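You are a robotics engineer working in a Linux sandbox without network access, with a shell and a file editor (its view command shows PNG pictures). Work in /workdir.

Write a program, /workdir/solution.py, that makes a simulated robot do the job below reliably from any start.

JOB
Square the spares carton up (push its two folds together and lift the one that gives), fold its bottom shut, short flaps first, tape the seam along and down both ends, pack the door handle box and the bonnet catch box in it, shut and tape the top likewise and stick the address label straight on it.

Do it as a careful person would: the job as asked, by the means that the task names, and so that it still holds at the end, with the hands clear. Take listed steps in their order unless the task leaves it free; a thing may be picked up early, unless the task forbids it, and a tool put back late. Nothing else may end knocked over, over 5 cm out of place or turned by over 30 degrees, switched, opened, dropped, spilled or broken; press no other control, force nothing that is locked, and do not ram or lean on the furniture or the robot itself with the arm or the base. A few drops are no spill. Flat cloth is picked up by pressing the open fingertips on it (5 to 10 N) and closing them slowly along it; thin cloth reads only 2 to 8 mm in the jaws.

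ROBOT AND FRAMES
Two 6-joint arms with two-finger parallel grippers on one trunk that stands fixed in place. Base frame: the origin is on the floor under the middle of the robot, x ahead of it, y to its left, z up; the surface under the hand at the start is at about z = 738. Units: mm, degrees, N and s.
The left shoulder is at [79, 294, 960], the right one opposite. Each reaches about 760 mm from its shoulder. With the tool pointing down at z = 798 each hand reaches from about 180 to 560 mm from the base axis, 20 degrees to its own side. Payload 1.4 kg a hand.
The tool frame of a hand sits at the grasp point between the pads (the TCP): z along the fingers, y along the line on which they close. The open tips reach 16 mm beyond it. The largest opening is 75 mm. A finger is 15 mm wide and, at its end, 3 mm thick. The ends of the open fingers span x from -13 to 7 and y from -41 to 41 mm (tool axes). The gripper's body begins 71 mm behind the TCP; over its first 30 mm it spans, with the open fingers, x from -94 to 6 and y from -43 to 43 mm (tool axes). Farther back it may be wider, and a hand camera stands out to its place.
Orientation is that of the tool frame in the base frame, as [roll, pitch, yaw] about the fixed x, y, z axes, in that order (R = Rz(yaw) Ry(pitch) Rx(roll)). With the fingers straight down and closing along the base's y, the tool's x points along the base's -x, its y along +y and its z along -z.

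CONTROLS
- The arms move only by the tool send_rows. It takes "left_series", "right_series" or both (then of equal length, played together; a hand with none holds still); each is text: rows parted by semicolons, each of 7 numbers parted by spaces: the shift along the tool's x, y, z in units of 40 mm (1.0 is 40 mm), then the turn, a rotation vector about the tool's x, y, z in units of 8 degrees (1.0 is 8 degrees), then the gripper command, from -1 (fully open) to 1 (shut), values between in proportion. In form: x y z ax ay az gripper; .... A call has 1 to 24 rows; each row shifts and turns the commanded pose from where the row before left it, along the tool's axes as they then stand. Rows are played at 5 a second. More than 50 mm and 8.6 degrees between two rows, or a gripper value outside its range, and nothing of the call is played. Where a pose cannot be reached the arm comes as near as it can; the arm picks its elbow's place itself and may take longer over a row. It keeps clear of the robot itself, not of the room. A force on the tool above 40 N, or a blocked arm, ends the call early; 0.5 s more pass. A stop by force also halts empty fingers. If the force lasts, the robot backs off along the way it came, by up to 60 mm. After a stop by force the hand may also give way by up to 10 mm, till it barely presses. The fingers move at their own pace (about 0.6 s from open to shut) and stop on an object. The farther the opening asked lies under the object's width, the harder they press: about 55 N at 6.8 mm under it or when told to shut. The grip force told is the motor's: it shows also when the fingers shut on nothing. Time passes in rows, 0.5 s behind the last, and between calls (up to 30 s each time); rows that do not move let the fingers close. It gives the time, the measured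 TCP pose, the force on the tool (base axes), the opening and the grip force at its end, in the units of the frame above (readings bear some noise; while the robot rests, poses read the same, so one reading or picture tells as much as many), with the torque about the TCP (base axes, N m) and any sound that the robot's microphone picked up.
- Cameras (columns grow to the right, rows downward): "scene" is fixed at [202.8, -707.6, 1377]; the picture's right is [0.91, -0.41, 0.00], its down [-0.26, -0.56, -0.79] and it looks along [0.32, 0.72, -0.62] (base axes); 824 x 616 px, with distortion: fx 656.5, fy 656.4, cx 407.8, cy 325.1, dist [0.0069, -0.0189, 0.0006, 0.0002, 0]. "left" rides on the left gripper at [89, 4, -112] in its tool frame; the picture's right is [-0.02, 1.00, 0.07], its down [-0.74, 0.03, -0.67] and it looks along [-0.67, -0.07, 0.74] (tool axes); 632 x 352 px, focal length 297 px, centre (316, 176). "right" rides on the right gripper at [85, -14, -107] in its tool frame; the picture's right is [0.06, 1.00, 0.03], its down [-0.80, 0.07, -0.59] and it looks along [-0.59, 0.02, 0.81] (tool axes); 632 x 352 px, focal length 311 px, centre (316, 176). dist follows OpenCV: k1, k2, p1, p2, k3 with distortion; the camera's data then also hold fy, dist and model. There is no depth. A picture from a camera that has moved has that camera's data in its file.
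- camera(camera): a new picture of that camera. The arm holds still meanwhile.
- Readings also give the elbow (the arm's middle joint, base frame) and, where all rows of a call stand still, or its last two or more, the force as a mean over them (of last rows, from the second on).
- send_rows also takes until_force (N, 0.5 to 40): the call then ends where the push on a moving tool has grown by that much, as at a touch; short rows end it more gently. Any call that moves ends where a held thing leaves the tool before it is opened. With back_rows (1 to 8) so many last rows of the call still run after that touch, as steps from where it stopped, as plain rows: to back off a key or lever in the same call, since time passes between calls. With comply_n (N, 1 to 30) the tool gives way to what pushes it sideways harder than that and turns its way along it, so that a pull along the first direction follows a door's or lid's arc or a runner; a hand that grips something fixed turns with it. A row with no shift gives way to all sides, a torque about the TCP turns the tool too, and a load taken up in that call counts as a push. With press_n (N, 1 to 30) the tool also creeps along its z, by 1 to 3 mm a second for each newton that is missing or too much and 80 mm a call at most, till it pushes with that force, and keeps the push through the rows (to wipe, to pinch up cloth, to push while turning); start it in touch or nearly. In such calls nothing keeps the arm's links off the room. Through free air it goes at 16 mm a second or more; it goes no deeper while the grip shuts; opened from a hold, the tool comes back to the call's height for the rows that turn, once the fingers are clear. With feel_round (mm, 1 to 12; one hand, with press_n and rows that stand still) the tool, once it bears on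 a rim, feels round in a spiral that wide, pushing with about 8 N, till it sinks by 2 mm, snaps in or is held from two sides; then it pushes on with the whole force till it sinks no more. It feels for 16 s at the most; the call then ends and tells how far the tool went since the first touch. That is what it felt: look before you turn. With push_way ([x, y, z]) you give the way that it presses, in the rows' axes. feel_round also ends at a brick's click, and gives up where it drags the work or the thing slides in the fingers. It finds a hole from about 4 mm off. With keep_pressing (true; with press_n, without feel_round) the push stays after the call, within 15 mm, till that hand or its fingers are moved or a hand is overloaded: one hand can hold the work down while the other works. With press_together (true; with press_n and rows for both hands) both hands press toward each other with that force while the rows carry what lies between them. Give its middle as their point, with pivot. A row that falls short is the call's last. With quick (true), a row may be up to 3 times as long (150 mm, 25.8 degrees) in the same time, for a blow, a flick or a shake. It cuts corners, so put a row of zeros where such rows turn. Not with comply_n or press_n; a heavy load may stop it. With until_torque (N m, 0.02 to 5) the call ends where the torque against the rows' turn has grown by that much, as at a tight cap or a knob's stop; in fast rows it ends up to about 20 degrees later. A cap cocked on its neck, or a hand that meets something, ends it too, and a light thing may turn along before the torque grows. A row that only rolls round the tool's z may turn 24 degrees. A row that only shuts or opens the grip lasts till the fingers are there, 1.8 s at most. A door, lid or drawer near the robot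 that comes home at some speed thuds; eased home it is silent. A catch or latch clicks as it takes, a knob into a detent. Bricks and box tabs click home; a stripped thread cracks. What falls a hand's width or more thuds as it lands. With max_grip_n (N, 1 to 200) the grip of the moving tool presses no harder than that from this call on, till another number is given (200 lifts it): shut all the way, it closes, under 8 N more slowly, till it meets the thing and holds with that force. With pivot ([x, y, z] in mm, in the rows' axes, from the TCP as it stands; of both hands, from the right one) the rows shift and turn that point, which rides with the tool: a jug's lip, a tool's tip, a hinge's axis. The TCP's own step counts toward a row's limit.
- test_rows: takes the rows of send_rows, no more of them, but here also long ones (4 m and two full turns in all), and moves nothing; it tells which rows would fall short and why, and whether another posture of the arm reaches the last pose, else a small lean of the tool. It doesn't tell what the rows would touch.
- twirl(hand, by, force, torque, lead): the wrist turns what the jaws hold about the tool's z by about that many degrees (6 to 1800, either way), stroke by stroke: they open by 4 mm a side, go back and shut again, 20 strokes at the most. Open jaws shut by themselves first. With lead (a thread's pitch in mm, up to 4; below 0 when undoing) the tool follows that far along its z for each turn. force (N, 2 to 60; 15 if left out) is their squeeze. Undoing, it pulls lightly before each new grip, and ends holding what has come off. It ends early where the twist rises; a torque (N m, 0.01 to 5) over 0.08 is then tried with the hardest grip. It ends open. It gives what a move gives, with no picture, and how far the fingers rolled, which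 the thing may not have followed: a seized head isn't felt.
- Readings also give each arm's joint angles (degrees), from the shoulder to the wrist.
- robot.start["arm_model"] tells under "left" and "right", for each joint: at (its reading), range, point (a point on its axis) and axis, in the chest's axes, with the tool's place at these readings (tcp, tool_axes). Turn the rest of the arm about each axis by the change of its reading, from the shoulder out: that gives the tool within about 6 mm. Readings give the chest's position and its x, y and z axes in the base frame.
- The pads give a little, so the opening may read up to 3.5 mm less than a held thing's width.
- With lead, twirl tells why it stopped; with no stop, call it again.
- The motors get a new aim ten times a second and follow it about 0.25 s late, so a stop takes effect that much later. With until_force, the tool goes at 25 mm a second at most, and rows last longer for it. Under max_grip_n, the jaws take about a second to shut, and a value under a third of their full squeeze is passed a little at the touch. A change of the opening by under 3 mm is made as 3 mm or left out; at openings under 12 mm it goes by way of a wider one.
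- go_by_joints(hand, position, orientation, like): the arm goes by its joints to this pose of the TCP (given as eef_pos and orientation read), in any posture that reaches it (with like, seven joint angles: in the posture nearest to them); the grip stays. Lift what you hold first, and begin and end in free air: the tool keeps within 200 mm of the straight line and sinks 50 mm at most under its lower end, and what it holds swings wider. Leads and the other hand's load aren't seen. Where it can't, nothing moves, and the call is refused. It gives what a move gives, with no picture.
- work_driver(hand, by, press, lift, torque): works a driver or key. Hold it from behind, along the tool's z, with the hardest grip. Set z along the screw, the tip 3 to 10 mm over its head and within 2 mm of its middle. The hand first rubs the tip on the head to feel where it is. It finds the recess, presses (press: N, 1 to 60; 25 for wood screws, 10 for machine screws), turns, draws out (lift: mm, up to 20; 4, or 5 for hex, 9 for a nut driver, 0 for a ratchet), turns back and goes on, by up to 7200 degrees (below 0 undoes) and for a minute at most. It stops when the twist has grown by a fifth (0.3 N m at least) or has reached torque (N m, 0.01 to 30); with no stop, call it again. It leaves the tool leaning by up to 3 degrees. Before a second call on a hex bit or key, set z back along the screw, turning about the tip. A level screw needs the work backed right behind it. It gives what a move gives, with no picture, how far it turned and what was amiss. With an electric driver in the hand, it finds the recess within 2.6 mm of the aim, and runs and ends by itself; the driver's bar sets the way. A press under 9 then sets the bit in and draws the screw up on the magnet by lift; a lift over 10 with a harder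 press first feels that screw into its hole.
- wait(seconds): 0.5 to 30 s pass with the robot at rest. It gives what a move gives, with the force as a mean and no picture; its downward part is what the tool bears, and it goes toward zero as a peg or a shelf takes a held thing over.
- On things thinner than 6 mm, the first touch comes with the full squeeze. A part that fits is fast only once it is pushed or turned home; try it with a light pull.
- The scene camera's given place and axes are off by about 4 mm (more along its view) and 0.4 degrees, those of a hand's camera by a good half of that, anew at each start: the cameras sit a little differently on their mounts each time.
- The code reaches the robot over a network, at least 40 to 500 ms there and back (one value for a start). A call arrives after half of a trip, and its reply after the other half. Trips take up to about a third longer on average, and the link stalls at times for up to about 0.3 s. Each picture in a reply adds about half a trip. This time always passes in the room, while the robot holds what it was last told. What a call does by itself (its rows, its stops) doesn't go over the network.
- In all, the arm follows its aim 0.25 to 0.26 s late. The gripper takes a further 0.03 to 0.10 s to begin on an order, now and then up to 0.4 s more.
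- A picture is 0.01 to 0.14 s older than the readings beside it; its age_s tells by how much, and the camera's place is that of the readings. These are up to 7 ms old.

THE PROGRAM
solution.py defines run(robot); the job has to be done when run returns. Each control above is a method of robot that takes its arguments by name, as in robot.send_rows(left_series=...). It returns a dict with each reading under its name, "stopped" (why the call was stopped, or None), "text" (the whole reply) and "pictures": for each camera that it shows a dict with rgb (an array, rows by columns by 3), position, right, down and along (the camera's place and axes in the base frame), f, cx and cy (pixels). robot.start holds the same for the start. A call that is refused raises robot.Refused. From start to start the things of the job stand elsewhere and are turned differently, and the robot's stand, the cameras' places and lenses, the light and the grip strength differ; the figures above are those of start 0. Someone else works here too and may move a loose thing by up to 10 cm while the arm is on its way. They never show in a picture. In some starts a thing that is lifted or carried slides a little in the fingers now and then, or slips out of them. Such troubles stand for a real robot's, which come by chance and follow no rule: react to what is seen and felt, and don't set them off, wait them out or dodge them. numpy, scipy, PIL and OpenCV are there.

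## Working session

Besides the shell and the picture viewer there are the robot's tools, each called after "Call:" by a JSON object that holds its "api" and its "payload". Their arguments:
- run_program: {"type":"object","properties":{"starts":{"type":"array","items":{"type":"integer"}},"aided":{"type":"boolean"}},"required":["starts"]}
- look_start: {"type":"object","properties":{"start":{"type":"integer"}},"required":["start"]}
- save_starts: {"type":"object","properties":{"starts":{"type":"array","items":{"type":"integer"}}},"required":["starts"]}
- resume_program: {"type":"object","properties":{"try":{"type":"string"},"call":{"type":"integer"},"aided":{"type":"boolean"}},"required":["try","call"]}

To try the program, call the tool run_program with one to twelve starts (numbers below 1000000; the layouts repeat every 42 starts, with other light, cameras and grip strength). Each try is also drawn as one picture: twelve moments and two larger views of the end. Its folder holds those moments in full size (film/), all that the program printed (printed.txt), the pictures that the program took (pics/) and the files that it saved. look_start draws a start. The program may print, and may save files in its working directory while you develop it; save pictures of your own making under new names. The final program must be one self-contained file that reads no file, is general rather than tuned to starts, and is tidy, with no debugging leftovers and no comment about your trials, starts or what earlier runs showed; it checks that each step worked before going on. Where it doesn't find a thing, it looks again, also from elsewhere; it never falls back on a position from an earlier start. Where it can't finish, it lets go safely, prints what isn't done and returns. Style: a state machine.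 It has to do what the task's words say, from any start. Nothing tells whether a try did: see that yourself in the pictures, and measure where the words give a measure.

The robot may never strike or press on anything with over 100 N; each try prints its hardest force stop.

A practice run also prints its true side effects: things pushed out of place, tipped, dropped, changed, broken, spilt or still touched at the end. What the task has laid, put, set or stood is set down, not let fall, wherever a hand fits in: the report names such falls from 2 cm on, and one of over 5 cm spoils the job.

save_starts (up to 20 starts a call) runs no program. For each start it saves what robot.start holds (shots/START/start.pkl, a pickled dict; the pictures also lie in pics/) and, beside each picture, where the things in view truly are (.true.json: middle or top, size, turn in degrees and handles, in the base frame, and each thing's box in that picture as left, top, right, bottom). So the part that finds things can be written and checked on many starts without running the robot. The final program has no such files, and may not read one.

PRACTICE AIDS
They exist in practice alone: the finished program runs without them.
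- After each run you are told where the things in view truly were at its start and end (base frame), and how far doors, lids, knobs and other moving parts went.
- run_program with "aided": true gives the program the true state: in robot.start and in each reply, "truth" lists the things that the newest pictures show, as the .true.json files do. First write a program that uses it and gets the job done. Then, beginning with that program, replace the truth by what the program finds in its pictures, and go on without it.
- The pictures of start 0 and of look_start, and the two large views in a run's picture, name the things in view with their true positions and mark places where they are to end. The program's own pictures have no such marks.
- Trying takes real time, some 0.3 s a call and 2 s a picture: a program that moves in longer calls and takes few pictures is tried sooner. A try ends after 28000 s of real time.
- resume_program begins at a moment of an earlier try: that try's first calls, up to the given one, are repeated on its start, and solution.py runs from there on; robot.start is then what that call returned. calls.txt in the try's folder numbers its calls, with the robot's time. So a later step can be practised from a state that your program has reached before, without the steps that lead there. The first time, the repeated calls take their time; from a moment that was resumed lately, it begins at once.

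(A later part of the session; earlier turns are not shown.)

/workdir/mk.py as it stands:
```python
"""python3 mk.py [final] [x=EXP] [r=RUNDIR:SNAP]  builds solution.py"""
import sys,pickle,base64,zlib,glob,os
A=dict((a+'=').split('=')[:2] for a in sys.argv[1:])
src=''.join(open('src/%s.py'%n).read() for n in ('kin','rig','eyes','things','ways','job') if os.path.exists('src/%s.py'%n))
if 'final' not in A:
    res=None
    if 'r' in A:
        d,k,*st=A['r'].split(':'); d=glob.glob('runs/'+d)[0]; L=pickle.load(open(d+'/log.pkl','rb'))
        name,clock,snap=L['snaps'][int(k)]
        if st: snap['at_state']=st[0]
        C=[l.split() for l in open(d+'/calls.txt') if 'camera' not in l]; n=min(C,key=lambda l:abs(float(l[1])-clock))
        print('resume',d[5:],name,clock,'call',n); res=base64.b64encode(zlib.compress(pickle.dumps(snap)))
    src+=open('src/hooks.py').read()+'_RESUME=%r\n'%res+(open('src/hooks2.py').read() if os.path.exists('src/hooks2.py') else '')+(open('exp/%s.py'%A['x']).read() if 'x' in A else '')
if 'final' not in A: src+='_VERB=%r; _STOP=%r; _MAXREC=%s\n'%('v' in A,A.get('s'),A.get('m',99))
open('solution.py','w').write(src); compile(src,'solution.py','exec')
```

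```bash
cd /workdir && cat src/ways.py
```

```text
# ---------------------------------------------------------------- ways of the hands
# Edges have frames like the flaps' hinges: x along the edge, y outward, z up.

EITHER = (1, -1)
OUTWARD = {"left": -1, "right": 1}          # each hand's end of the carton, along its x


def stance(side, tilt, lean=0, twist=0):
    """A hand over an edge: its camera toward side * x, tilted outward, leaning toward x."""
    return rot(Z, twist) @ rot(X, -tilt) @ rot(Y, lean) @ axes(-Z, side * X)


def touch(frame, turn, point, push=NO_PUSH):
    """The station with the fingertips at a point; turn, point and push are given in the frame."""
    return frame @ tip_at(vec(*point), turn), frame[:3, :3] @ vec(*push)


def reaching(hand, point, pitch, roll):
    """A hand over a point, its fingers pitched away from its shoulder."""
    return rot(Z, heading(point - BASE[hand])) @ rot(Y, -pitch) @ TOOL_DOWN @ rot(Z, roll)


def dragging_way(hand, points, press, pitch, roll):
    """Presses the fingertips on the first point, draws them along the others and lifts them."""
    def at(point, up=0, push=NO_PUSH):
        return tip_at(point + Z * up, reaching(hand, points[0], pitch, roll)), press * push

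    drawn = [at(b, 0, 0.45 * unit(b - a + 1e-6) - Z) for a, b in itertools.pairwise(points)]
    return [at(points[0], 35), at(points[0]), at(points[0], 0, -Z), *drawn, at(points[-1]), at(points[-1], 35)]


DRAGGING = ((-10, 0, 10, 20, 30, 40, 50, 60, 68), (0, 45, -45))


def squaring_way(carton, hand, side, tilt, twist):
    """The left fingertips stand on the bench as a stop. The right ones push the carton against
    them, and lead its right fold up and over."""
    flat, out = carton.skew < 20, OUTWARD[hand] * X
    base = carton.frame @ pose(-(75 * cos(carton.skew) + 10) * X)
    turn = rot(Z, -90 * OUTWARD[hand]) @ stance(side, tilt, twist=twist)
    foot = vec(-103, 0, 5)

    def at(angle, squeeze, down=0):
        fold = vec(105 + 150 * cos(angle), 0, 6 + 150 * sin(angle))
        push = unit(fold - foot) * squeeze
        if hand == "left":
            return foot, push - np.interp(angle, (20, 45), (5, 1.5)) * Z
        return fold, -push - down * Z

    first, down = at(carton.skew - 1, 0, 2 * flat)
    landing = first if hand == "left" else first + 28 * out
    way = [(landing + 40 * Z,), (landing + 2 * Z,), (landing, down), (first, down),
           at(carton.skew - 1, 8 * flat, 3 * flat)]
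    for angle, *push in ((6, 8), (9, 16), (20, 16), (30, 11), (45, 6), (60, 4), (75, 3), (90, 3),
                         (100, 2, 1), (110, 1, 2), (112, 0, 3)):
        way.append(at(angle, *push) if angle > carton.skew else way[-1])
    if hand == "left":
        way += [(foot + vec(-30, 0, 15),)] + [(foot + vec(-120, 0, 110),)] * 7
    else:
        way += [at(angle, 0, down) for angle, down in
                ((112, 3), (112, 3), (125, 3), (140, 3), (125, 2), (110, 1), (100, 0))]
        way.append((way[-1][0] + vec(80, 0, 30),))
    return [touch(base, turn, *station) for station in way]


SQUARING = (EITHER, (39, 48, 54), range(-30, 31, 15))
OVERFOLDED = 20                             # so many stations of that way lead to the farthest fold


def flap_grip(x, side, lean, fold=0, depth=50):
    """A hand that holds a flap by its faces, in the frame of the hinge."""
    return pose(R=rot(X, fold)) @ pose((x, CARD / 2, depth), stance(side, 0, lean))


def standing_way(carton, goal, side, lean, turn):
    """The lying tube is taken by its upper bottom flap and stood on its top flaps."""
    hinge, upright = carton.walls()["back"][0], goal @ level(0, 0, carton.waist, turn)
    enter = carton.hinge("back") @ pose(flap_grip(-15, side, lean, -8)[:3, 3], stance(side, 25, lean))
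    way = [shifted(blend(carton.tube, upright, t), goal[:3, :3] @ (0, -near, up)) @ hinge
           @ flap_grip(-15, side, lean, -bend)
           for t, near, up, bend in ((0, 0, 0, 25), (.15, 0, 25, 25), (.3, 0, 42, 25), (.5, 8, 52, 15),
                                     (.75, 16, 50, 11), (1, 24, 34, 7), (1, 16, 12, 4), (1, 0, 0, 0))]
    out = way[-1] @ pose(-55 * Z)
    return [enter @ pose(-60 * Z), enter, *way, out, shifted(out @ pose(-30 * Z), 12 * Z)]


STANDING = (EITHER, (-50, -42, -35, -27, -20), (0, 12))


def clamp(hand, frame, turn, across, height, gap=0, squeeze=0):
    """The station of a hand's tips on its end wall of a carton that stands in the frame."""
    end = OUTWARD[hand]
    return touch(frame, rot(Z, -90 * end) @ turn, (end * (111 + gap), across, height),
                 (-end * squeeze, 0, 0.04 * squeeze))


def clamping_cost(hand, side, tilt, lean):
    """The tips are to touch by one corner only, and the hand's flank is to stay off the wall."""
    return abs(abs(lean) - 28) + tilt / 10 + 2 * max(22 - tilt - side * lean, 0)


CLAMPING = (EITHER, (35, 45, 55), (-35, -25, -15, 15, 25, 35))


def sliding_way(carton, goal, hand, *option):
    at = partial(clamp, hand, turn=stance(*option), across=0, height=carton.middle[2] - carton.z + 20)
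    return [at(carton.frame, gap=25), at(carton.frame), at(carton.frame, squeeze=7),
            at(goal, squeeze=7), at(goal), at(goal, gap=25)]


SLIDING = (EITHER, (22, 35, 45), (-45, -35, -25, -15, 15, 25, 35, 45))


def turning_way(carton, aside, hand, *option):
    """Lifted by two points below its middle and aside of it, the carton swings over; it is then
    rolled on to its base."""
    path = [(0, 91, 25), (0, 91)] + [(across, height, 0, 7) for across, height in (
        (0, 91), (10, 105), (10, 118), (0, 128), (-10, 140), (-27, 143), (-27, 128), (-2, 124),
        (28, 112), (58, 96), (68, 88))] + [(68, 88), (68, 88, 30)]
    return [clamp(hand, carton.frame @ pose(-aside * Y), stance(*option), *station) for station in path]


def flap_push(angle, rest, force):
    """The push, in the hinge's frame, that bends a flap from its rest to an angle."""
    return -force * np.clip((angle - rest + 4) / 24, 0, 1) * rot(X, min(angle, 130)) @ Y


def folding_way(carton, hand, side, tilt, lean):
    """The jaws come down over an upright short flap, or else beside its wall. The outer finger
    pushes the flap far into the carton; then the hand goes back, and down beside the wall."""
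    def beside(*places):
        return [touch(hinge, stance(side, tilt, lean), (36 * side, *place)) for place in places]

    hinge, rest, askew = carton.hinge(hand), getattr(carton, hand), tilt * (hand == "left")
    held = hinge @ flap_grip(36 * side, side, lean, -askew, 62)
    inward = -0.7 * askew * hinge[:3, 1]
    way = [shifted(held, inward + 52 * Z), shifted(held, inward), held]
    if rest > UPRIGHT:
        way = beside((40, 90), (40, -18), (24, -18))
    for a, force in ((-8, 0), (20, 5), (35, 5), (50, 5), (70, 5), (90, 5), (115, 5), (135, 5), (148, 6),
                     (120, 3), (90, 0), (50, 0), (10, 0)):
        point = rot(X, a) @ (36 * side, 5, 56) - rot(X, -tilt) @ Y * FOLDING_OPENING / 2
        way.append(touch(hinge, stance(side, tilt, np.interp(a, (0, 90), (lean, 3 * side))), point,
                         flap_push(a, rest, force)))
    return way + beside((-5, 88), (40, 80), (40, -18), (24, -18))


FOLDING = (EITHER, (16, 21), (0, 12, -12, 24, -24))
FOLDING_OPENING, UPRIGHT = 36, 20


def creasing_way(hinge, rest, second, side, lean):
    """A hand pushes a long flap in and holds it down. The second one first backs its wall."""
    fold = [((0, 30, 55),)] + [(rot(X, a) @ (0, 7, 55), flap_push(a, rest, 10 if a == 90 else 6.5))
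                               for a in (0, 20, 35, 50, 62, 75, 90)]
    backing = [((0, out, -15),) for out in (30, *[7] * 7, 30)]
    path = backing + fold if second else fold + [(fold[-1][0], -13 * Z)] * len(backing)
    path += [((0, -50, 30),), ((0, -30, 55),), ((0, 30, 55),)]
    return [touch(hinge, stance(side, 35, lean), *station) for station in path]


CREASING = (EITHER, range(-30, 31, 5))


def tucking_way(hinge, lean):
    """The far long flap is taken by its end and bent in over the short flaps."""
    way = [hinge @ flap_grip(-82, -1, lean, fold, 56) for fold in (0, 20, 40, 62, 35)]
    return ([way[0] @ pose(-55 * Z), way[0]] + [(T, -3 * Z) for T in way[1:4]]
            + [way[4], way[4] @ pose(-60 * Z)])


def pinning_way(hinge, tilt):
    """The open fingers hold both short flaps down."""
    return [touch(hinge, rot(X, tilt) @ axes(-Z, -Y), (6, -102, up), -Z * down)
            for up, down in ((105, 0), (30, 0), (-5, 3))]


TUCKING, PINNING = [(-60, -52, -68)], [(18, 24)]


def box_grip(box, side, pitch, roll):
    """A hand that holds a box across its width, near its top, in the box's frame."""
    return pose(Z * (box.size[2] - 7), rot(X, roll) @ rot(Z, 90 - 90 * side) @ rot(Y, -pitch) @ TOOL_DOWN)


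def in_carton(carton, box, end, x, y, z, pitch, lean):
    """A hand that holds a box at a height over the carton's floor, its camera toward one end."""
    return carton.frame @ pose((end * x, y, z + box.size[2] + 1),
                               rot(X, lean) @ rot(Z, 90 - 90 * end) @ rot(Y, -pitch) @ TOOL_DOWN)


def packing_way(carton, box, first, end, pitch, lean):
    """A box goes down the middle of the carton and then aside, the hand leaning clear of the
    wall: the first box to the far side, the second to the near one."""
    at = partial(in_carton, carton, box, end)
    aside, last = (63 - box.girth / 2, 19) if first else (box.girth / 2 - 53, -9)
    return [at(-10, 0, 212, pitch, lean), at(-10, 0, 150, 0.7 * pitch, 0.7 * lean),
            at(-6, 0, 95, 3 + 0.3 * pitch, 0.3 * lean), at(10, 0.25 * aside, 62, 8, 0.3 * last),
            at(12, 0.75 * aside, 33, 6, 0.7 * last), at(12, aside, 0.42 * abs(last), 6, last)]


def sweeping_way(carton, box, end, pitch, lean):
    """Shut fingers go down by the near wall and sweep a box that has fallen in to the far side."""
    at = partial(in_carton, carton, box, end)
    down = packing_way(carton, box, False, end, pitch, lean)[:4]
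    return down + [at(12, -46, 36, 6, -20), at(12, -50, 9, 6, -23), at(12, -15, 10, 6, -7),
                   (at(12, 66 - box.girth, 10, 6, 9), 1.2 * carton.frame[:3, 1])] + down[::-1]


PACKING = (EITHER, (0, 16, 32), (-15, 0, 15, 25))


def gun_grip(side, pitch, roll=0, along=-64):
    """A hand on the gun's handle, in the gun's frame; with side -1 its camera faces the nose."""
    return pose((along, -17, 26), rot(X, roll) @ rot(Y, -pitch) @ TOOL_DOWN @ rot(Z, 90 - 90 * side))


TAPING_GRIP = gun_grip(-1, 24)
GUN_GRIPS = np.array([gun_grip(side, pitch, roll) for roll in (0, 10, -10, 18, -18, 26, -26)
                      for pitch in (24, 12, 3, 36, 48, -12, -24) for side in EITHER if pitch > 0 or side < 0])
TAKING_UP = np.array([[pose(65 * Z) @ TAPING_GRIP, TAPING_GRIP]])
ON_BACK = pose((0, 48, -4))                 # where the handle is when the gun lies plate up


def hoisting_way(side, pitch, lean):
    """In the gun's frame: the hand comes down on the end of the handle and raises it till the
    gun hangs from it. Backwards, it lays a hanging gun down."""
    return np.array([pose(R=rot(X, lean * z / 250)) @ pose((x, 0, z)) @ gun_grip(side, pitch, along=-122)
                     for x, z in ((0, 65), (0, 0), (9, 69), (48, 149), (113, 207), (172, 250))])


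HOISTING = (EITHER, (24, 5, 42), (0, 15, -15, 28, -28))


def taping_way(top, grip, path):
    """Stations for the roller: along the seam, height, the handle's slope, and the push."""
    way = []
    for along, up, slope, push in path:
        turn = axes(-Y, X * cos(slope) - Z * sin(slope))
        inward = -Z - 0.1 * X if up > 10 else -np.sign(along) * X
        way.append((top @ pose(vec(along, 0, up) - turn @ Gun.point, turn) @ grip,
                    push * top[:3, :3] @ inward))
    return way


TAPE_APPROACH = [(150, 70, 75, 0), (150, -20, 84, 0), (135, -47, 87, 0)]
TAPE_START = [(121, -46, 87, 2), (121, -46, 87, 5), (121, -32, 87, 5)]
TAPE_UP = [(121, -18, 87, 4.5), (121, -6, 86, 2.5), (119, 7, 84, 1)]
TAPE_ON = [(along, 12.5, 85, push) for along, push in ((88, 3.5), (76, 6), (62, 9), (46, 9), (28, 9))]
TAPE_ALONG = [(28 - 19 * i, 12.5, 85 - 7.5 * i, 9 - i / 3) for i in range(7)]
TAPE_DOWN = [(-95, 12.5, 39, 4), (-104, 12.5, 39, 1.5), (-117, 10.5, 39, 0.2), (-124, -11, 39, 0.5),
             (-121, -16, 39, 2.5), *[(-121, up, 39, 5) for up in (-27, -39, -50)]]
TAPE_CUT = [(-121, -51, 52, 5), (-123, -52, 61, 5), (-126, -53, 70, 5)]
TAPE_LEAVE = [(-150, -57, 60, 0), (-156, -20, 52, 0)]


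def shutting_way(top, lean):
    """The open fingers press both long flaps down near the left end."""
    return [touch(top, rot(Y, -lean) @ TOOL_DOWN, (along, 0, up), -Z * down) for along, up, down in (
        (-65, 100, 0), (-65, 45, 0), (-65, 35, 8), (-65, 15, 14), (-65, 0, 16), (-70, 10, 0),
        (-90, 50, 0))]


SHUTTING = [(40, 34, 28)]


def pressing_way(top, point, force, bearing, tilt, roll):
    """Shut fingers come down on a point of the top."""
    turn = stance(1, tilt, twist=bearing) @ rot(Z, roll)
    return [touch(top, turn, (*point, up), -Z * down) for up, down in ((28, 0), (3, 0), (3, force))]


PRESSING = (range(0, 360, 15), (25, 40, 55, 65), range(0, 360, 45))


def steadying_way(top, *option):
    return pressing_way(top, (-15, 45), 15, *option)


def label_grip(side, pitch, slant):
    """A hand that holds the label by its free end, in a frame there with y along the label."""
    return pose((0, 2, 0), rot(Z, slant) @ rot(X, -pitch) @ axes(Y, side * X))


def peeling_way(feeder, grip):
    """The tips pass over and under the label's free end; shut, they draw it back and up."""
    at = feeder.frame @ pose(feeder.label_end) @ grip
    back, raised = -unit(at[:3, 2] * (1, 1, 0)), -TIP[2] * at[2, 2] * Z
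    return ([shifted(at, out * back + part * raised) for out, part in ((36, 2), (28, 1), (2, 1), (0, .5))]
            + [shifted(at, up * Z - out * feeder.frame[:3, 1])
               for out, up in ((10, 8), (30, 18), (50, 40), (70, 90))])


PEELING = (EITHER, (14, 18, 22, 28, 34), range(-30, 31, 10))


def labelling_way(top, side, slant):
    """The hanging label is lowered on to the far long flap, and the hand is drawn off its end."""
    at = top @ level(-56, 36, 0, -90) @ label_grip(side, 22, 1.06 * slant)
    return [shifted(at, up * Z) for up in (100, 62, 13)] + [shifted(at, 16 * Z - 40 * top[:3, 0])]


def moves_of(work, carton):
    """The hand, the way and its options for each move of a piece of work on the standing carton."""
    back, front = carton.hinge("back"), carton.hinge("front")
    moves = {"short": [(hand, partial(folding_way, carton, hand), FOLDING) for hand in HANDS],
             "long": [("left", partial(tucking_way, back), TUCKING), ("right", partial(pinning_way, back), PINNING)]
             + [(hand, partial(creasing_way, hinge, 0, hinge is front), CREASING)
                for hand, hinge in zip(HANDS, (back, front))],
             "tape": [("left", partial(shutting_way, carton.top), SHUTTING),
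                      ("right", partial(taping_way, carton.top, TAPING_GRIP, TAPE_APPROACH + TAPE_ALONG + TAPE_DOWN + TAPE_CUT), ())],
             "turn": [(hand, partial(turning_way, carton, 21, hand), CLAMPING) for hand in HANDS]}
    return moves[work] + [(hand, partial(sliding_way, carton, carton.frame, hand), CLAMPING) for hand in HANDS]
```

```bash
cd /workdir && cat src/rig.py
```

```text
# ---------------------------------------------------------------- moving the arms
# A way is a list of stations. A station is a true tool pose, or such a pose and the force
# with which the tool is to push there; the soft joints are sent that much beyond the pose.

NO_PUSH = np.zeros(3)
TRUNK = [block(np.eye(4), (-200, -438, 0), (168, 438, 860)),
         block(np.eye(4), (-100, -50, 0), (10, 50, 2000))]


class Trouble(Exception):
    """A step cannot go on as planned."""


class NoRoom(Trouble):
    """A move was not begun, because it is out of reach or something is in its way."""


def other_hand(hand):
    return HANDS[hand == "left"]


def with_push(station):
    return station if isinstance(station, tuple) else (station, NO_PUSH)


def poses_of(way):
    return np.array([with_push(station)[0] for station in way])


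class Arm:
    """One arm: where it is read, where it truly aims, and what it holds."""

    def __init__(self, hand, reply):
        self.hand = hand
        self.offsets = np.zeros(6)          # true joint angles less the read ones
        self.read_joints, self.push = np.zeros(6), NO_PUSH
        self.take(None)
        self.read(reply)
        self.opening = self.width
        self.rest_here()

    def read(self, reply):
        turn = Rotation.from_euler("xyz", reply[self.hand + "_orientation"], degrees=True)
        self.reading = pose(reply[self.hand + "_eef_pos"], turn.as_matrix())
        q = joints_for(self.hand, self.reading)[0]
        q += droop(self.hand, q, self.load(q, self.push))
        q[0] = np.clip(self.read_joints[0], q[0] - PLAY[0], q[0] + PLAY[0])
        self.read_joints = q
        self.width, self.posture = reply[self.hand + "_width"], list(reply[self.hand + "_joint angles"])

    def rest_here(self):
        self.command, self.joints = self.reading, self.read_joints + self.offsets
        self.push, self.trim = NO_PUSH, np.zeros(6)

    def take(self, thing, grip=None):
        """Notes what the hand holds, by which grip, and from which point it then pushes."""
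        self.thing, self.grip, self.held, self.point = thing, grip, (), TIP
        if thing:
            balls = thing.balls()
            self.held = np.c_[apply(inv(grip), balls[:, :3]), balls[:, 3]]
            self.point = apply(inv(grip), thing.point)

    @property
    def aim(self):
        return link_frames(self.hand, self.joints)[-1]

    @property
    def place(self):
        return link_frames(self.hand, self.read_joints + self.offsets)[-1]

    @property
    def busy(self):
        return len(self.held) > 0 or self.push.any()

    @property
    def holds(self):
        return bool(self.thing) and abs(self.width + 1 - self.thing.girth) < 9

    @property
    def lag(self):
        """From where the point that pushes is, to where it should be."""
        return apply(self.aim, self.point) - apply(self.place, self.point)

    def balls(self):
        return shunned(arm_balls(self.hand, self.joints, self.width, self.held))

    def sweeps(self, way):
        """The balls of the arm at all stations of a way."""
        q = self.solve(poses_of(way))[0]
        centres, radii = shunned(arm_balls(self.hand, q, self.width, self.held))
        return centres.reshape(-1, 3), np.tile(radii, len(way))

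    def solve(self, poses):
        q, margin = joints_for(self.hand, poses)
        read = q - self.offsets
        return q, np.minimum(margin, np.minimum(read - JOINT_LOW, JOINT_HIGH - read).min(-1))

    def takes(self, postures, poses):
        """Whether the arm takes just these postures for their poses, with room to spare."""
        q, margin = self.solve(poses)
        return (np.abs(q - postures).max(-1) < 1) & (margin > 6)

    def load(self, q, push):
        """The motors' torque for a push and for the weight of what is held."""
        tool = link_frames(self.hand, q)[-1]
        torque = jacobian(self.hand, q, apply(tool, self.point))[:, :3] @ push
        if self.thing:
            balance = apply(tool @ inv(self.grip), self.thing.balance)
            torque += jacobian(self.hand, q, balance)[:, 2] * self.thing.weight
        return torque

    def command_for(self, q, push):
        load = self.load(q, push)
        q = q - self.offsets - droop(self.hand, q, load) + self.trim + np.degrees(load / STIFFNESS)
        return link_frames(self.hand, np.clip(q, JOINT_LOW + 2, JOINT_HIGH - 2))[-1]

    def series(self, commands):
        """The text of the rows that lead from the present command through some others."""
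        grip, lines = np.clip(1 - self.opening / 37.5, -1, 1), []
        for a, b in itertools.pairwise([self.command, *commands]):
            step = inv(a) @ b
            numbers = [*step[:3, 3] / 40, *to_rotvec(step[:3, :3]) / 8, grip]
            lines.append(" ".join(f"{n:.5f}" for n in numbers))
        return "; ".join(lines)


class Rig:
    """Plans and plays the moves of both arms."""

    def __init__(self, robot):
        self.robot = robot
        self.arms = {hand: Arm(hand, robot.start) for hand in HANDS}
        self.sounds = ""

    def note(self, reply):
        for arm in self.arms.values():
            arm.read(reply)
        self.sounds += str(reply.get("heard") or "")

    def wait(self, seconds):
        self.note(self.robot.wait(seconds=seconds))

    def play(self, rows, **options):
        """Plays rows of (joint angles, push, command) for one hand or both."""
        for first in range(0, len(next(iter(rows.values()))), 24):
            call = {self.arms[hand]: rows[hand][first:first + 24] for hand in rows}
            reply = self.robot.send_rows(**options, **{
                arm.hand + "_series": arm.series([row[2] for row in call[arm]]) for arm in call})
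            for arm in call:
                arm.joints, arm.push, arm.command = call[arm][-1]
            self.note(reply)
            if reply["stopped"]:
                for arm in call:
                    arm.rest_here()
                raise Trouble(reply["stopped"])
            for hand in rows:
                if f"{hand} hand out of reach" in reply["text"]:
                    self.realign(hand)

    def rows_along(self, legs, step, turn):
        """Cuts legs into rows; a leg gives, for each hand, joint angles and push at t in 0..1."""
        rows = {hand: [] for hand in legs[0]}
        last = {hand: self.arms[hand].command for hand in rows}
        loaded = {hand: self.arms[hand].command_for(*at(0)) for hand, at in legs[0].items()}
        for left in range(round(max(apart(last[hand], loaded[hand])[1] for hand in rows) / 4), 0, -1):
            for hand, at in legs[0].items():
                last[hand] = blend(last[hand], loaded[hand], 1 / left)
                rows[hand].append((*at(0), last[hand]))
        for leg in legs:
            count = 1
            for hand, at in leg.items():
                point = pose(self.arms[hand].point)
                far, turned = apart(*[self.arms[hand].command_for(*at(t)) @ point for t in (0, 1)])
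                count = max(count, math.ceil(max(far / step, turned / turn)))
            while True:
                new = {hand: [(*s, self.arms[hand].command_for(*s))
                              for s in map(at, np.linspace(0, 1, count + 1)[1:])]
                       for hand, at in leg.items()}
                steps = [apart(a, b) for hand in new for a, b in
                         itertools.pairwise([last[hand]] + [row[2] for row in new[hand]])]
                if np.all(np.max(steps, 0) < (48, 8.4)):
                    break
                count += 1 + count // 3
                if count > 300:
                    raise Trouble("the arm cannot follow that way")
            for hand in rows:
                rows[hand] += new[hand]
                last[hand] = new[hand][-1][2]
        return rows

    def follow(self, step=20, turn=6, **ways):
        """Takes the hands straight from station to station, in step with each other."""
        def line(arm, a, b):
            point = pose(arm.point)

            def at(t):
                q, margin = arm.solve(blend(a[0] @ point, b[0] @ point, t) @ inv(point))
                if margin < -4:
                    raise NoRoom(f"the {arm.hand} hand cannot reach that pose")
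                return q, a[1] + t * (b[1] - a[1])
            return at

        legs = [{} for _ in range(max(map(len, ways.values())))]
        for hand, way in ways.items():
            arm = self.arms[hand]
            way = [(arm.aim, arm.push)] + [with_push(s) for s in way + way[-1:] * len(legs)]
            for leg, (a, b) in zip(legs, itertools.pairwise(way)):
                leg[hand] = line(arm, a, b)
        self.play(self.rows_along(legs, step, turn))

    def go(self, step=20, turn=6, **stations):
        self.follow(step, turn, **{hand: [station] for hand, station in stations.items()})

    def jaws(self, squeeze=200, **openings):
        rows = {}
        for hand, opening in openings.items():
            arm = self.arms[hand]
            arm.opening = opening
            rows[hand] = [(arm.joints, arm.push, arm.command)]
        self.play(rows, max_grip_n=squeeze)

    def settle(self, hand):
        """Takes out, in free air, what friction leaves between aim and place."""
        arm = self.arms[hand]
        arm.trim = arm.trim + np.clip(arm.joints - arm.read_joints - arm.offsets, -2, 2)
        self.go(**{hand: arm.aim})

    def track(self, hand, way):
        """Rolls along a surface, and takes out at each station how far the hand has strayed."""
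        arm = self.arms[hand]
        for T, push in way:
            self.go(8, 4, **{hand: (T, push)})
            normal = push / max(np.linalg.norm(push), 0.5)
            given = normal * (arm.lag @ normal)
            if np.linalg.norm(arm.lag - given) > 45:
                raise Trouble(f"the {hand} hand has strayed from its way")
            strayed = arm.solve(shifted(T, -given))[0] - arm.read_joints - arm.offsets
            arm.trim = arm.trim + 0.7 * np.clip(strayed, -2.5, 2.5)

    def realign(self, hand):
        """Makes the robot's commanded pose agree with the one that is kept here."""
        arm = self.arms[hand]
        for arm.command in (arm.command, arm.reading):
            turn = Rotation.from_matrix(arm.command[:3, :3]).as_euler("xyz", degrees=True)
            with suppress(self.robot.Refused):
                return self.note(self.robot.go_by_joints(
                    hand=hand, position=arm.command[:3, 3].tolist(), orientation=turn.tolist(),
                    like=arm.posture))
        raise Trouble(f"the {hand} hand is at the end of its reach")

    def steer(self, stations, squeeze):
        """Brings what both hands squeeze along a direction on to its place against friction."""
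        lead = {hand: np.zeros(3) for hand in stations}
        for _ in range(2):
            miss = {hand: (self.arms[hand].lag - lead[hand]) * (1, 1, 0) for hand in stations}
            common = sum(miss.values()) @ squeeze / 2
            for hand in stations:
                lead[hand] += 0.7 * (miss[hand] + (common - miss[hand] @ squeeze) * squeeze)
            self.go(8, **{hand: (shifted(T, lead[hand]), push) for hand, (T, push) in stations.items()})

    def bend(self, hand, stroke, inward):
        """One hand bends a flap along a stroke, and the other holds against it. Early in the
        stroke, both push harder till they have come as near to each other as they should."""
        def push_to(stations, extra=0):
            stations = [(T, push + extra * inward) for T, push in stations]
            self.follow(6, 5, **{hand: stations, holder.hand: [
                (hold, down - (push @ inward) * inward) for _, push in stations]})

        pusher, holder = self.arms[hand], self.arms[other_hand(hand)]
        hold, down, more = holder.aim, holder.push * Z, 0
        slack = holder.lag * down.any()
        push_to(stroke[:1])
        for station in stroke[1:4]:
            for _ in range(4):
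                push_to([station], more)
                lag = (pusher.lag - holder.lag + slack) @ inward
                more += np.clip(0.08 * (lag + 2), -1.5, 1.5)
                if lag < 5:
                    break
            if lag > 15:
                raise Trouble("a flap does not give")
        push_to(stroke[4:])

    def clearance(self, hand, q, blocks, opening, held, other, touching=False):
        """The least gap of each posture; with touching, the fingertips are left out."""
        balls = arm_balls(hand, q, opening, held)
        gaps = gaps_to_blocks(balls, blocks + TRUNK)
        upper, lower = [(balls[0][..., part, :], balls[1][part])
                        for part in (slice(0, 4), slice(11, None))]
        gap = np.minimum(gaps[..., 1:-4 if touching else None].min(-1),
                         gap_between(upper, lower) - 10)
        return gap if other is None else np.minimum(gap, gap_between(shunned(balls), other) - 15)

    def rate(self, hand, poses, blocks, opening=0, held=(), other=None):
        """For each row of poses, the least room that it leaves, in mm or in degrees of a joint."""
        q, room = self.arms[hand].solve(poses)
        room = room.min(-1)
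        near = room > -5
        if near.any():
            gaps = [self.clearance(hand, some, blocks, opening, held, other, touching=True).min(-1)
                    for some in np.array_split(q[near], 1 + near.sum() // 150)]
            room[near] = np.minimum(room[near], np.concatenate(gaps))
        return room

    def choose(self, hand, make, options, blocks, cost=lambda *option: 0, ample=10, **carried):
        """Of all combinations of options, the one for which make gives the best way."""
        options = list(itertools.product(*options))
        room = self.rate(hand, np.array([poses_of(make(*o)) for o in options]), blocks, **carried)
        merit = 4 * np.minimum(room, ample) + 20 * np.minimum(room, 2) - [cost(*o) for o in options]
        if room[merit.argmax()] < -3:
            raise NoRoom(f"the {hand} hand has no room for that")
        return options[merit.argmax()]

    def swing(self, hand, postures):
        """Takes an arm straight by its joints through some postures."""
        def line(a, b):
            return {hand: lambda t: (a + t * (b - a), NO_PUSH)}

        arm = self.arms[hand]
        arm.trim = np.zeros(6)
        legs = [line(a, b) for a, b in itertools.pairwise([arm.joints, *postures])]
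        self.play(self.rows_along(legs, *((25, 6) if arm.thing else (40, 8))))

    def travel(self, hand, goal, blocks, berth=12):
        """Takes a hand through free air, by way of up to two other postures."""
        arm, other = self.arms[hand], self.arms[other_hand(hand)].balls()
        start, (end, margin) = arm.joints, arm.solve(with_push(goal)[0])
        if margin < -3 or gap_between(arm.sweeps([goal]), other) < 5:
            raise NoRoom(f"the {hand} hand cannot reach that pose")

        def gap(q):
            return self.clearance(hand, q, blocks, max(arm.width, arm.opening), arm.held, other)

        def free(a, b):
            t = np.linspace(0, 1, 4 + int(np.abs(b - a).max() / 2.5))
            gaps = gap(a + t[:, None] * (b - a))
            ends = np.minimum(gaps[0] - 2 + 40 * t, gaps[-1] + 38 - 40 * t)
            return np.all(gaps >= np.minimum(berth, ends))

        if free(start, end):
            return self.swing(hand, [end])
        random = np.random.default_rng(0)
        vias = (start + (end - start) * np.clip(random.uniform(-0.5, 1.5, (1500, 1)), 0, 1)
                + random.normal(size=(1500, 6)) * random.uniform(4, 35, (1500, 1)))
        vias = np.clip(vias, JOINT_LOW + 14, JOINT_HIGH - 14)
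        vias = vias[arm.takes(vias, link_frames(hand, vias)[-1]) & (gap(vias) > 1.6 * berth)]
        vias = vias[np.argsort(sum(np.linalg.norm(vias - q, axis=1) for q in (start, end)))]
        firsts, lasts = [], []
        for via in vias[:400]:
            out, back = free(start, via), free(via, end)
            if out and back:
                return self.swing(hand, [via, end])
            firsts += [via] if out else []
            lasts += [via] if back else []
        for a, b in itertools.product(firsts[:40], lasts[:40]):
            if free(a, b):
                return self.swing(hand, [a, b, end])
        if berth > 3:
            return self.travel(hand, goal, blocks, 3)
        raise NoRoom(f"the {hand} hand finds no free way")
```

```bash
cd /workdir && cat tools/mock2.py && sed -n 95,175p src/things.py
```

```text
HeldGun.sight=lambda *a:True
Worker.locate_either_way=lambda s:s.locate(s.carton)
Carton.tape_contrast=lambda s,v:[vec(1 if len(v)>3 else np.nan),vec(1),vec(1 if len(v)>4 else np.nan)]
Label.fit=lambda *a:0; Label.likeness=lambda *a:1
_rep=Mock.reply
def _r2(s):
    r=_rep(s); a=s.job.arms['left']
    if r['left_width']==0 and abs(a.aim[2,1])>.7 and np.linalg.norm(a.aim[:3,3]-s.job.feeder.middle)<230: r['left_width']=.3
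    return r
Mock.reply=_r2
def _ct(s): s.carton.set_flaps(0.0,90); s.locate(s.carton); return 'pack'
Job.check_turn=_ct
_note=Rig.note
def _n2(s,r): s.robot.calls-=1; _note(s,s.robot.reply())
Rig.note=_n2
                paint(drawing, corners - low, colours.index(colour) + 1)
            for number, colour in enumerate(colours, 1):
                total += view.shows(colour, window)[drawing == number].sum() / 100
            area += np.count_nonzero(drawing * view.free[window])
        return total, area

    def likeness(self, views):
        total, area = self.support(views)
        return total / (area + 100)

    def clearest(self, views, count=10):
        return sorted(views, key=lambda view: -self.support([view])[0])[:count]

    def is_in(self, views):
        return self.likeness(self.clearest(views, 2)) > self.sure

    def refine(self, views, **steps):
        """Fits the named values, beginning with steps of the given sizes."""
        def misfit(values):
            vars(self).update(zip(steps, values * sizes))
            return -self.support(views)[0]

        sizes = vec(*steps.values())
        values = np.array([getattr(self, name) for name in steps]) / sizes
        for scale in (1, -0.6, 0.3):
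            simplex = values + scale * np.eye(len(steps) + 1)[:, 1:]
            values = minimize(misfit, values, method="Nelder-Mead", options={
                "initial_simplex": simplex, "xatol": 0.03, "fatol": np.inf}).x
        misfit(values)

    def fit(self, views):
        self.refine(views, x=6, y=6, yaw=4)

    def follow(self, views, bench, reach, others):
        """Finds the thing at or within reach of its last place, and tells whether it is sure."""
        here, elsewhere = copy.copy(self), copy.copy(self)
        here.fit(views)
        if here.likeness(views) < 0.85:
            elsewhere.search(views, reach, others)
            elsewhere.put(bench.at(elsewhere.x, elsewhere.y, elsewhere.yaw))
            elsewhere.fit(views)
            if elsewhere.support(views)[0] > 1.05 * max(here.support(views)[0], 0):
                here = elsewhere
        if found := here.is_in(views):
            vars(self).update(vars(here))
        return found

    def search(self, views, reach, others=()):
        """Tries every place within reach of the last one, and every turn, in a view from above."""
        grid = np.moveaxis(np.mgrid[-reach:reach:5.0, -reach:reach:5.0, :1][..., 0], 0, -1)
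        grid += self.frame[:3, 3]
        parts, charts = self.sketch(), []
        for corners, colour in parts:
            points = grid + Z * corners[:, 2].max()
            charts.append(sum(view.sample(view.shows(colour), points) / 100 for view in views)
                          / (0.3 + sum(view.sample(view.free, points) for view in views)))
        taken = gaps_to_blocks((grid + Z * 15, 8), others) < 0
        best = -np.inf
        for yaw in range(0, 360, 6):
            drawing, score = np.zeros((101, 101), np.uint8), -9.0 * taken
            for number, (corners, _) in enumerate(parts, 1):
                paint(drawing, (corners @ rot(Z, yaw).T)[:, 1::-1] / 5 + 50, number)
            for number, chart in enumerate(charts, 1):
                part = np.float32(drawing == number)
                rim = cv2.dilate(part, np.ones((7, 7))) - part
                score += cv2.filter2D(chart, -1, part / part.sum() - 0.7 * rim / rim.sum(),
                                      borderType=cv2.BORDER_CONSTANT)
            if score.max() > best:
                best = score.max()
                self.put(level(*grid.reshape(-1, 3)[score.argmax()], yaw))


class SmallBox(Thing):
    """A coloured box with a white band along its top. On any other face it is taken as square."""

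    sure, weight, squeeze, lies = 0.15, 1.5, 20, (0, 90)

    def __init__(self, name, colour, length, proportions):
        super().__init__()
        self.name, self.colour, self.length, self.proportions = name, colour, length, proportions
```

```bash
cd /workdir && echo "Thing.fit=lambda *a:0; Thing.likeness=lambda *a:1" >> tools/mock2.py && grep -n "def fit\|def likeness" src/things.py && echo "
for _c in (Gun,SmallBox): _c.fit=lambda *a:0; _c.likeness=lambda *a:1" >> tools/mock2.py && timeout 570 sh mm.sh 24,26 0,5 | tail
```

```text
101:    def likeness(self, views):
125:    def fit(self, views):
501:    def fit(self, views):
24 ok None t1453 calls 717 pics 111 cpu 59 lay_outs 3
26 ok None t1253 calls 601 pics 93 cpu 41 lay_outs 2
0 ok None t1269 calls 612 pics 92 cpu 33 lay_outs 1
5 ok None t1365 calls 660 pics 105 cpu 45 lay_outs 2
```

```bash
cd /workdir && python3 mk.py m=10 && cp -r src /tmp/src_085 && ls -la solution.py
```

```text
-rw-r--r-- 1 agent agent 139843 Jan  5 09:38 solution.py
```

Call:
{"api": "run_program", "payload": {"starts": [192,194,168,171,173,174,183,189,190,201,204,206], "aided": true}}

```text
start 192: the program ran to its end; ended at 2213 s after 1188 calls; force stops 0; side effects: none; picture: runs/085_start192/film.png
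truly, at the start (base frame, mm): door handle box middle [381.0, 267.0, 754.0], turned 107.0 degrees; spares carton inside top [418.0, -65.0, 815.0], turned -151.0 degrees; bonnet catch box middle [560.0, 260.0, 755.0], turned -30.0 degrees; address label middle [518.0, 147.0, 812.0], turned -94.0 degrees; spares carton back bottom flap middle [265.0, -98.0, 748.0], turned to 0.0 degrees (shut 90.0, open 0.0); spares carton back wall middle [308.0, -176.0, 748.0], turned to 178.0 degrees (shut 90.0, open 0.0); spares carton right bottom flap middle [241.0, -116.0, 741.0], turned to -0.0 degrees (shut 90.0, open 0.0); spares carton front bottom flap middle [397.0, -26.0, 739.0], turned to 0.0 degrees (shut 90.0, open 0.0); spares carton left bottom flap middle [425.0, -15.0, 745.0], turned to 0.0 degrees (shut 90.0, open 0.0); spares carton back top flap middle [351.0, -254.0, 748.0], turned to 0.0 degrees (shut 90.0, open 0.0); spares carton left wall middle [466.0, -90.0, 745.0], turned to 2.0 degrees (shut 90.0, open 0.0); spares carton front top flap middle [482.0, -182.0, 739.0], turned to 0.0 degrees (shut 90.0, open 0.0); spares carton left top flap middle [507.0, -164.0, 745.0], turned to 0.0 degrees (shut 90.0, open 0.0); label feeder middle [544.0, 145.0, 774.0], turned -94.0 degrees; blue tape gun middle [428.0, -488.0, 766.0], turned 39.0 degrees
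truly, at the end (base frame, mm): spares carton middle [461.0, -40.0, 789.0], turned -42.0 degrees; address label middle [434.0, -72.0, 842.0], turned -131.0 degrees; spares carton back top flap middle [388.0, -129.0, 840.0], turned to 90.2 degrees (shut 90.0, open 0.0); spares carton back wall middle [363.0, -158.0, 789.0], turned to 92.5 degrees (shut 90.0, open 0.0); spares carton left top flap middle [362.0, -51.0, 836.0], turned to 90.0 degrees (shut 90.0, open 0.0); spares carton right top flap middle [462.0, -146.0, 836.0], turned to 89.9 degrees (shut 90.0, open 0.0); spares carton front top flap middle [435.0, -68.0, 840.0], turned to 90.1 degrees (shut 90.0, open 0.0); spares carton left wall middle [332.0, -27.0, 789.0], turned to 87.5 degrees (shut 90.0, open 0.0); blue tape gun middle [426.0, -488.0, 766.0], turned 40.0 degrees; spares carton right wall middle [491.0, -170.0, 789.0], turned to 87.5 degrees (shut 90.0, open 0.0)
truly, parts that move: spares carton back bottom flap turns from 90 (shut) to 0 (open) degrees: 0 at the start, -21 to 90.3 on the way, 90 at the end; spares carton back wall turns from 90 (shut) to 0 (open) degrees: 178 at the start, 45 to 178 on the way, 92.5 at the end; spares carton right bottom flap turns from 90 (shut) to 0 (open) degrees: -0 at the start, -0.2 to 145.2 on the way, 89.7 at the end; spares carton front bottom flap turns from 90 (shut) to 0 (open) degrees: 0 at the start, -16.7 to 90.3 on the way, 90 at the end; spares carton left bottom flap turns from 90 (shut) to 0 (open) degrees: 0 at the start, -15.8 to 149.3 on the way, 89.7 at the end; spares carton back top flap turns from 90 (shut) to 0 (open) degrees: 0 at the start, -7.1 to 90.3 on the way, 90.2 at the end; spares carton left wall turns from 90 (shut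) to 0 (open) degrees: 2 at the start, 2 to 135 on the way, 87.5 at the end; spares carton front top flap turns from 90 (shut) to 0 (open) degrees: 0 at the start, -1.4 to 90.3 on the way, 90.1 at the end

start 194: the program ran to its end; ended at 1805 s after 944 calls; force stops 0; side effects: none; picture: runs/085_start194/film.png
truly, at the start (base frame, mm): spares carton middle [400.0, -149.0, 733.0], turned -84.0 degrees; door handle box middle [311.0, 22.0, 749.0], turned 136.0 degrees; spares carton inside top [356.0, -153.0, 809.0], turned -84.0 degrees; bonnet catch box middle [276.0, 156.0, 750.0], turned -13.0 degrees; address label middle [514.0, 130.0, 806.0], turned -84.0 degrees; spares carton back bottom flap middle [328.0, -307.0, 742.0], turned to 0.0 degrees (shut 90.0, open 0.0); spares carton back wall middle [416.0, -298.0, 742.0], turned to 178.0 degrees (shut 90.0, open 0.0); spares carton front bottom flap middle [312.0, -158.0, 733.0], turned to 0.0 degrees (shut 90.0, open 0.0); spares carton left bottom flap middle [313.0, -128.0, 739.0], turned to 0.0 degrees (shut 90.0, open 0.0); spares carton back top flap middle [504.0, -288.0, 742.0], turned to 0.0 degrees (shut 90.0, open 0.0); spares carton left wall middle [397.0, -119.0, 739.0], turned to 2.0 degrees (shut 90.0, open 0.0); label feeder middle [540.0, 133.0, 768.0], turned -84.0 degrees; spares carton front top flap middle [489.0, -139.0, 733.0], turned to 0.0 degrees (shut 90.0, open 0.0); spares carton left top flap middle [481.0, -110.0, 739.0], turned to 0.0 degrees (shut 90.0, open 0.0); blue tape gun middle [488.0, -548.0, 760.0], turned 37.0 degrees
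truly, at the end (base frame, mm): spares carton middle [473.0, -37.0, 783.0], turned -44.0 degrees; address label middle [446.0, -73.0, 836.0], turned -137.0 degrees; spares carton back top flap middle [398.0, -125.0, 834.0], turned to 90.2 degrees (shut 90.0, open 0.0); spares carton back wall middle [372.0, -152.0, 783.0], turned to 92.5 degrees (shut 90.0, open 0.0); spares carton right top flap middle [471.0, -143.0, 830.0], turned to 90.0 degrees (shut 90.0, open 0.0); spares carton left top flap middle [374.0, -46.0, 830.0], turned to 90.0 degrees (shut 90.0, open 0.0); spares carton left wall middle [345.0, -21.0, 783.0], turned to 87.5 degrees (shut 90.0, open 0.0); spares carton front top flap middle [447.0, -64.0, 834.0], turned to 90.3 degrees (shut 90.0, open 0.0); spares carton right wall middle [500.0, -168.0, 783.0], turned to 87.5 degrees (shut 90.0, open 0.0)
truly, parts that move: spares carton back bottom flap turns from 90 (shut) to 0 (open) degrees: 0 at the start, -16.8 to 90.3 on the way, 90 at the end; spares carton back wall turns from 90 (shut) to 0 (open) degrees: 178 at the start, 45 to 178 on the way, 92.5 at the end; spares carton front bottom flap turns from 90 (shut) to 0 (open) degrees: 0 at the start, -15.3 to 90.3 on the way, 90 at the end; spares carton left bottom flap turns from 90 (shut) to 0 (open) degrees: 0 at the start, -15.4 to 148.9 on the way, 89.7 at the end; spares carton back top flap turns from 90 (shut) to 0 (open) degrees: 0 at the start, -6.7 to 90.3 on the way, 90.2 at the end; spares carton left wall turns from 90 (shut) to 0 (open) degrees: 2 at the start, 2 to 135 on the way, 87.5 at the end; spares carton front top flap turns from 90 (shut) to 0 (open) degrees: 0 at the start, -19 to 90.3 on the way, 90.3 at the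 end; spares carton left top flap turns from 90 (shut) to 0 (open) degrees: 0 at the start, -15.3 to 149.6 on the way, 90 at the end

start 168: the program ran to its end; ended at 1639 s after 881 calls; force stops 0; side effects: none; picture: runs/085_start168/film.png
truly, at the start (base frame, mm): spares carton middle [431.0, -83.0, 740.0], turned -82.0 degrees; door handle box middle [444.0, 151.0, 756.0], turned 150.0 degrees; spares carton inside top [387.0, -89.0, 817.0], turned -82.0 degrees; bonnet catch box middle [332.0, 216.0, 757.0], turned -171.0 degrees; address label middle [599.0, 128.0, 813.0], turned -85.0 degrees; spares carton left bottom flap middle [343.0, -64.0, 746.0], turned to 0.0 degrees (shut 90.0, open 0.0); spares carton front bottom flap middle [343.0, -95.0, 740.0], turned to 0.0 degrees (shut 90.0, open 0.0); spares carton left wall middle [427.0, -53.0, 746.0], turned to 2.0 degrees (shut 90.0, open 0.0); spares carton back bottom flap middle [363.0, -243.0, 749.0], turned to 0.0 degrees (shut 90.0, open 0.0); spares carton left top flap middle [511.0, -41.0, 746.0], turned to 0.0 degrees (shut 90.0, open 0.0); spares carton right bottom flap middle [371.0, -272.0, 742.0], turned to -0.0 degrees (shut 90.0, open 0.0); spares carton back wall middle [451.0, -231.0, 749.0], turned to 178.0 degrees (shut 90.0, open 0.0); label feeder middle [625.0, 130.0, 776.0], turned -85.0 degrees; spares carton front top flap middle [519.0, -71.0, 740.0], turned to 0.0 degrees (shut 90.0, open 0.0); spares carton right wall middle [456.0, -261.0, 742.0], turned to 2.0 degrees (shut 90.0, open 0.0); spares carton back top flap middle [539.0, -219.0, 749.0], turned to 0.0 degrees (shut 90.0, open 0.0)
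truly, at the end (base frame, mm): spares carton middle [473.0, -65.0, 790.0], turned -48.0 degrees; address label middle [449.0, -95.0, 843.0], turned -139.0 degrees; spares carton back top flap middle [392.0, -148.0, 841.0], turned to 90.2 degrees (shut 90.0, open 0.0); spares carton back wall middle [364.0, -173.0, 791.0], turned to 92.5 degrees (shut 90.0, open 0.0); spares carton right top flap middle [464.0, -171.0, 837.0], turned to 90.0 degrees (shut 90.0, open 0.0); spares carton left top flap middle [373.0, -67.0, 837.0], turned to 90.2 degrees (shut 90.0, open 0.0); spares carton left wall middle [346.0, -40.0, 791.0], turned to 87.5 degrees (shut 90.0, open 0.0); spares carton front top flap middle [445.0, -91.0, 841.0], turned to 90.3 degrees (shut 90.0, open 0.0); spares carton right wall middle [491.0, -198.0, 791.0], turned to 87.5 degrees (shut 90.0, open 0.0)
truly, parts that move: spares carton left bottom flap turns from 90 (shut) to 0 (open) degrees: 0 at the start, -15.6 to 149.2 on the way, 89.7 at the end; spares carton front bottom flap turns from 90 (shut) to 0 (open) degrees: 0 at the start, -16.5 to 90.3 on the way, 90 at the end; spares carton left wall turns from 90 (shut) to 0 (open) degrees: 2 at the start, 2 to 135 on the way, 87.5 at the end; spares carton back bottom flap turns from 90 (shut) to 0 (open) degrees: 0 at the start, -18.8 to 90.3 on the way, 90 at the end; spares carton left top flap turns from 90 (shut) to 0 (open) degrees: 0 at the start, -15.3 to 149.8 on the way, 90.2 at the end; spares carton right bottom flap turns from 90 (shut) to 0 (open) degrees: -0 at the start, -0.3 to 144.5 on the way, 89.7 at the end; spares carton back wall turns from 90 (shut) to 0 (open) degrees: 178 at the start, 45 to 178 on the way, 92.5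 at the end; spares carton front top flap turns from 90 (shut) to 0 (open) degrees: 0 at the start, -1.9 to 90.3 on the way, 90.3 at the end

start 171: the program ran to its end; ended at 1640 s after 839 calls; force stops 0; side effects: parcel gun is still touched; picture: runs/085_start171/film.png
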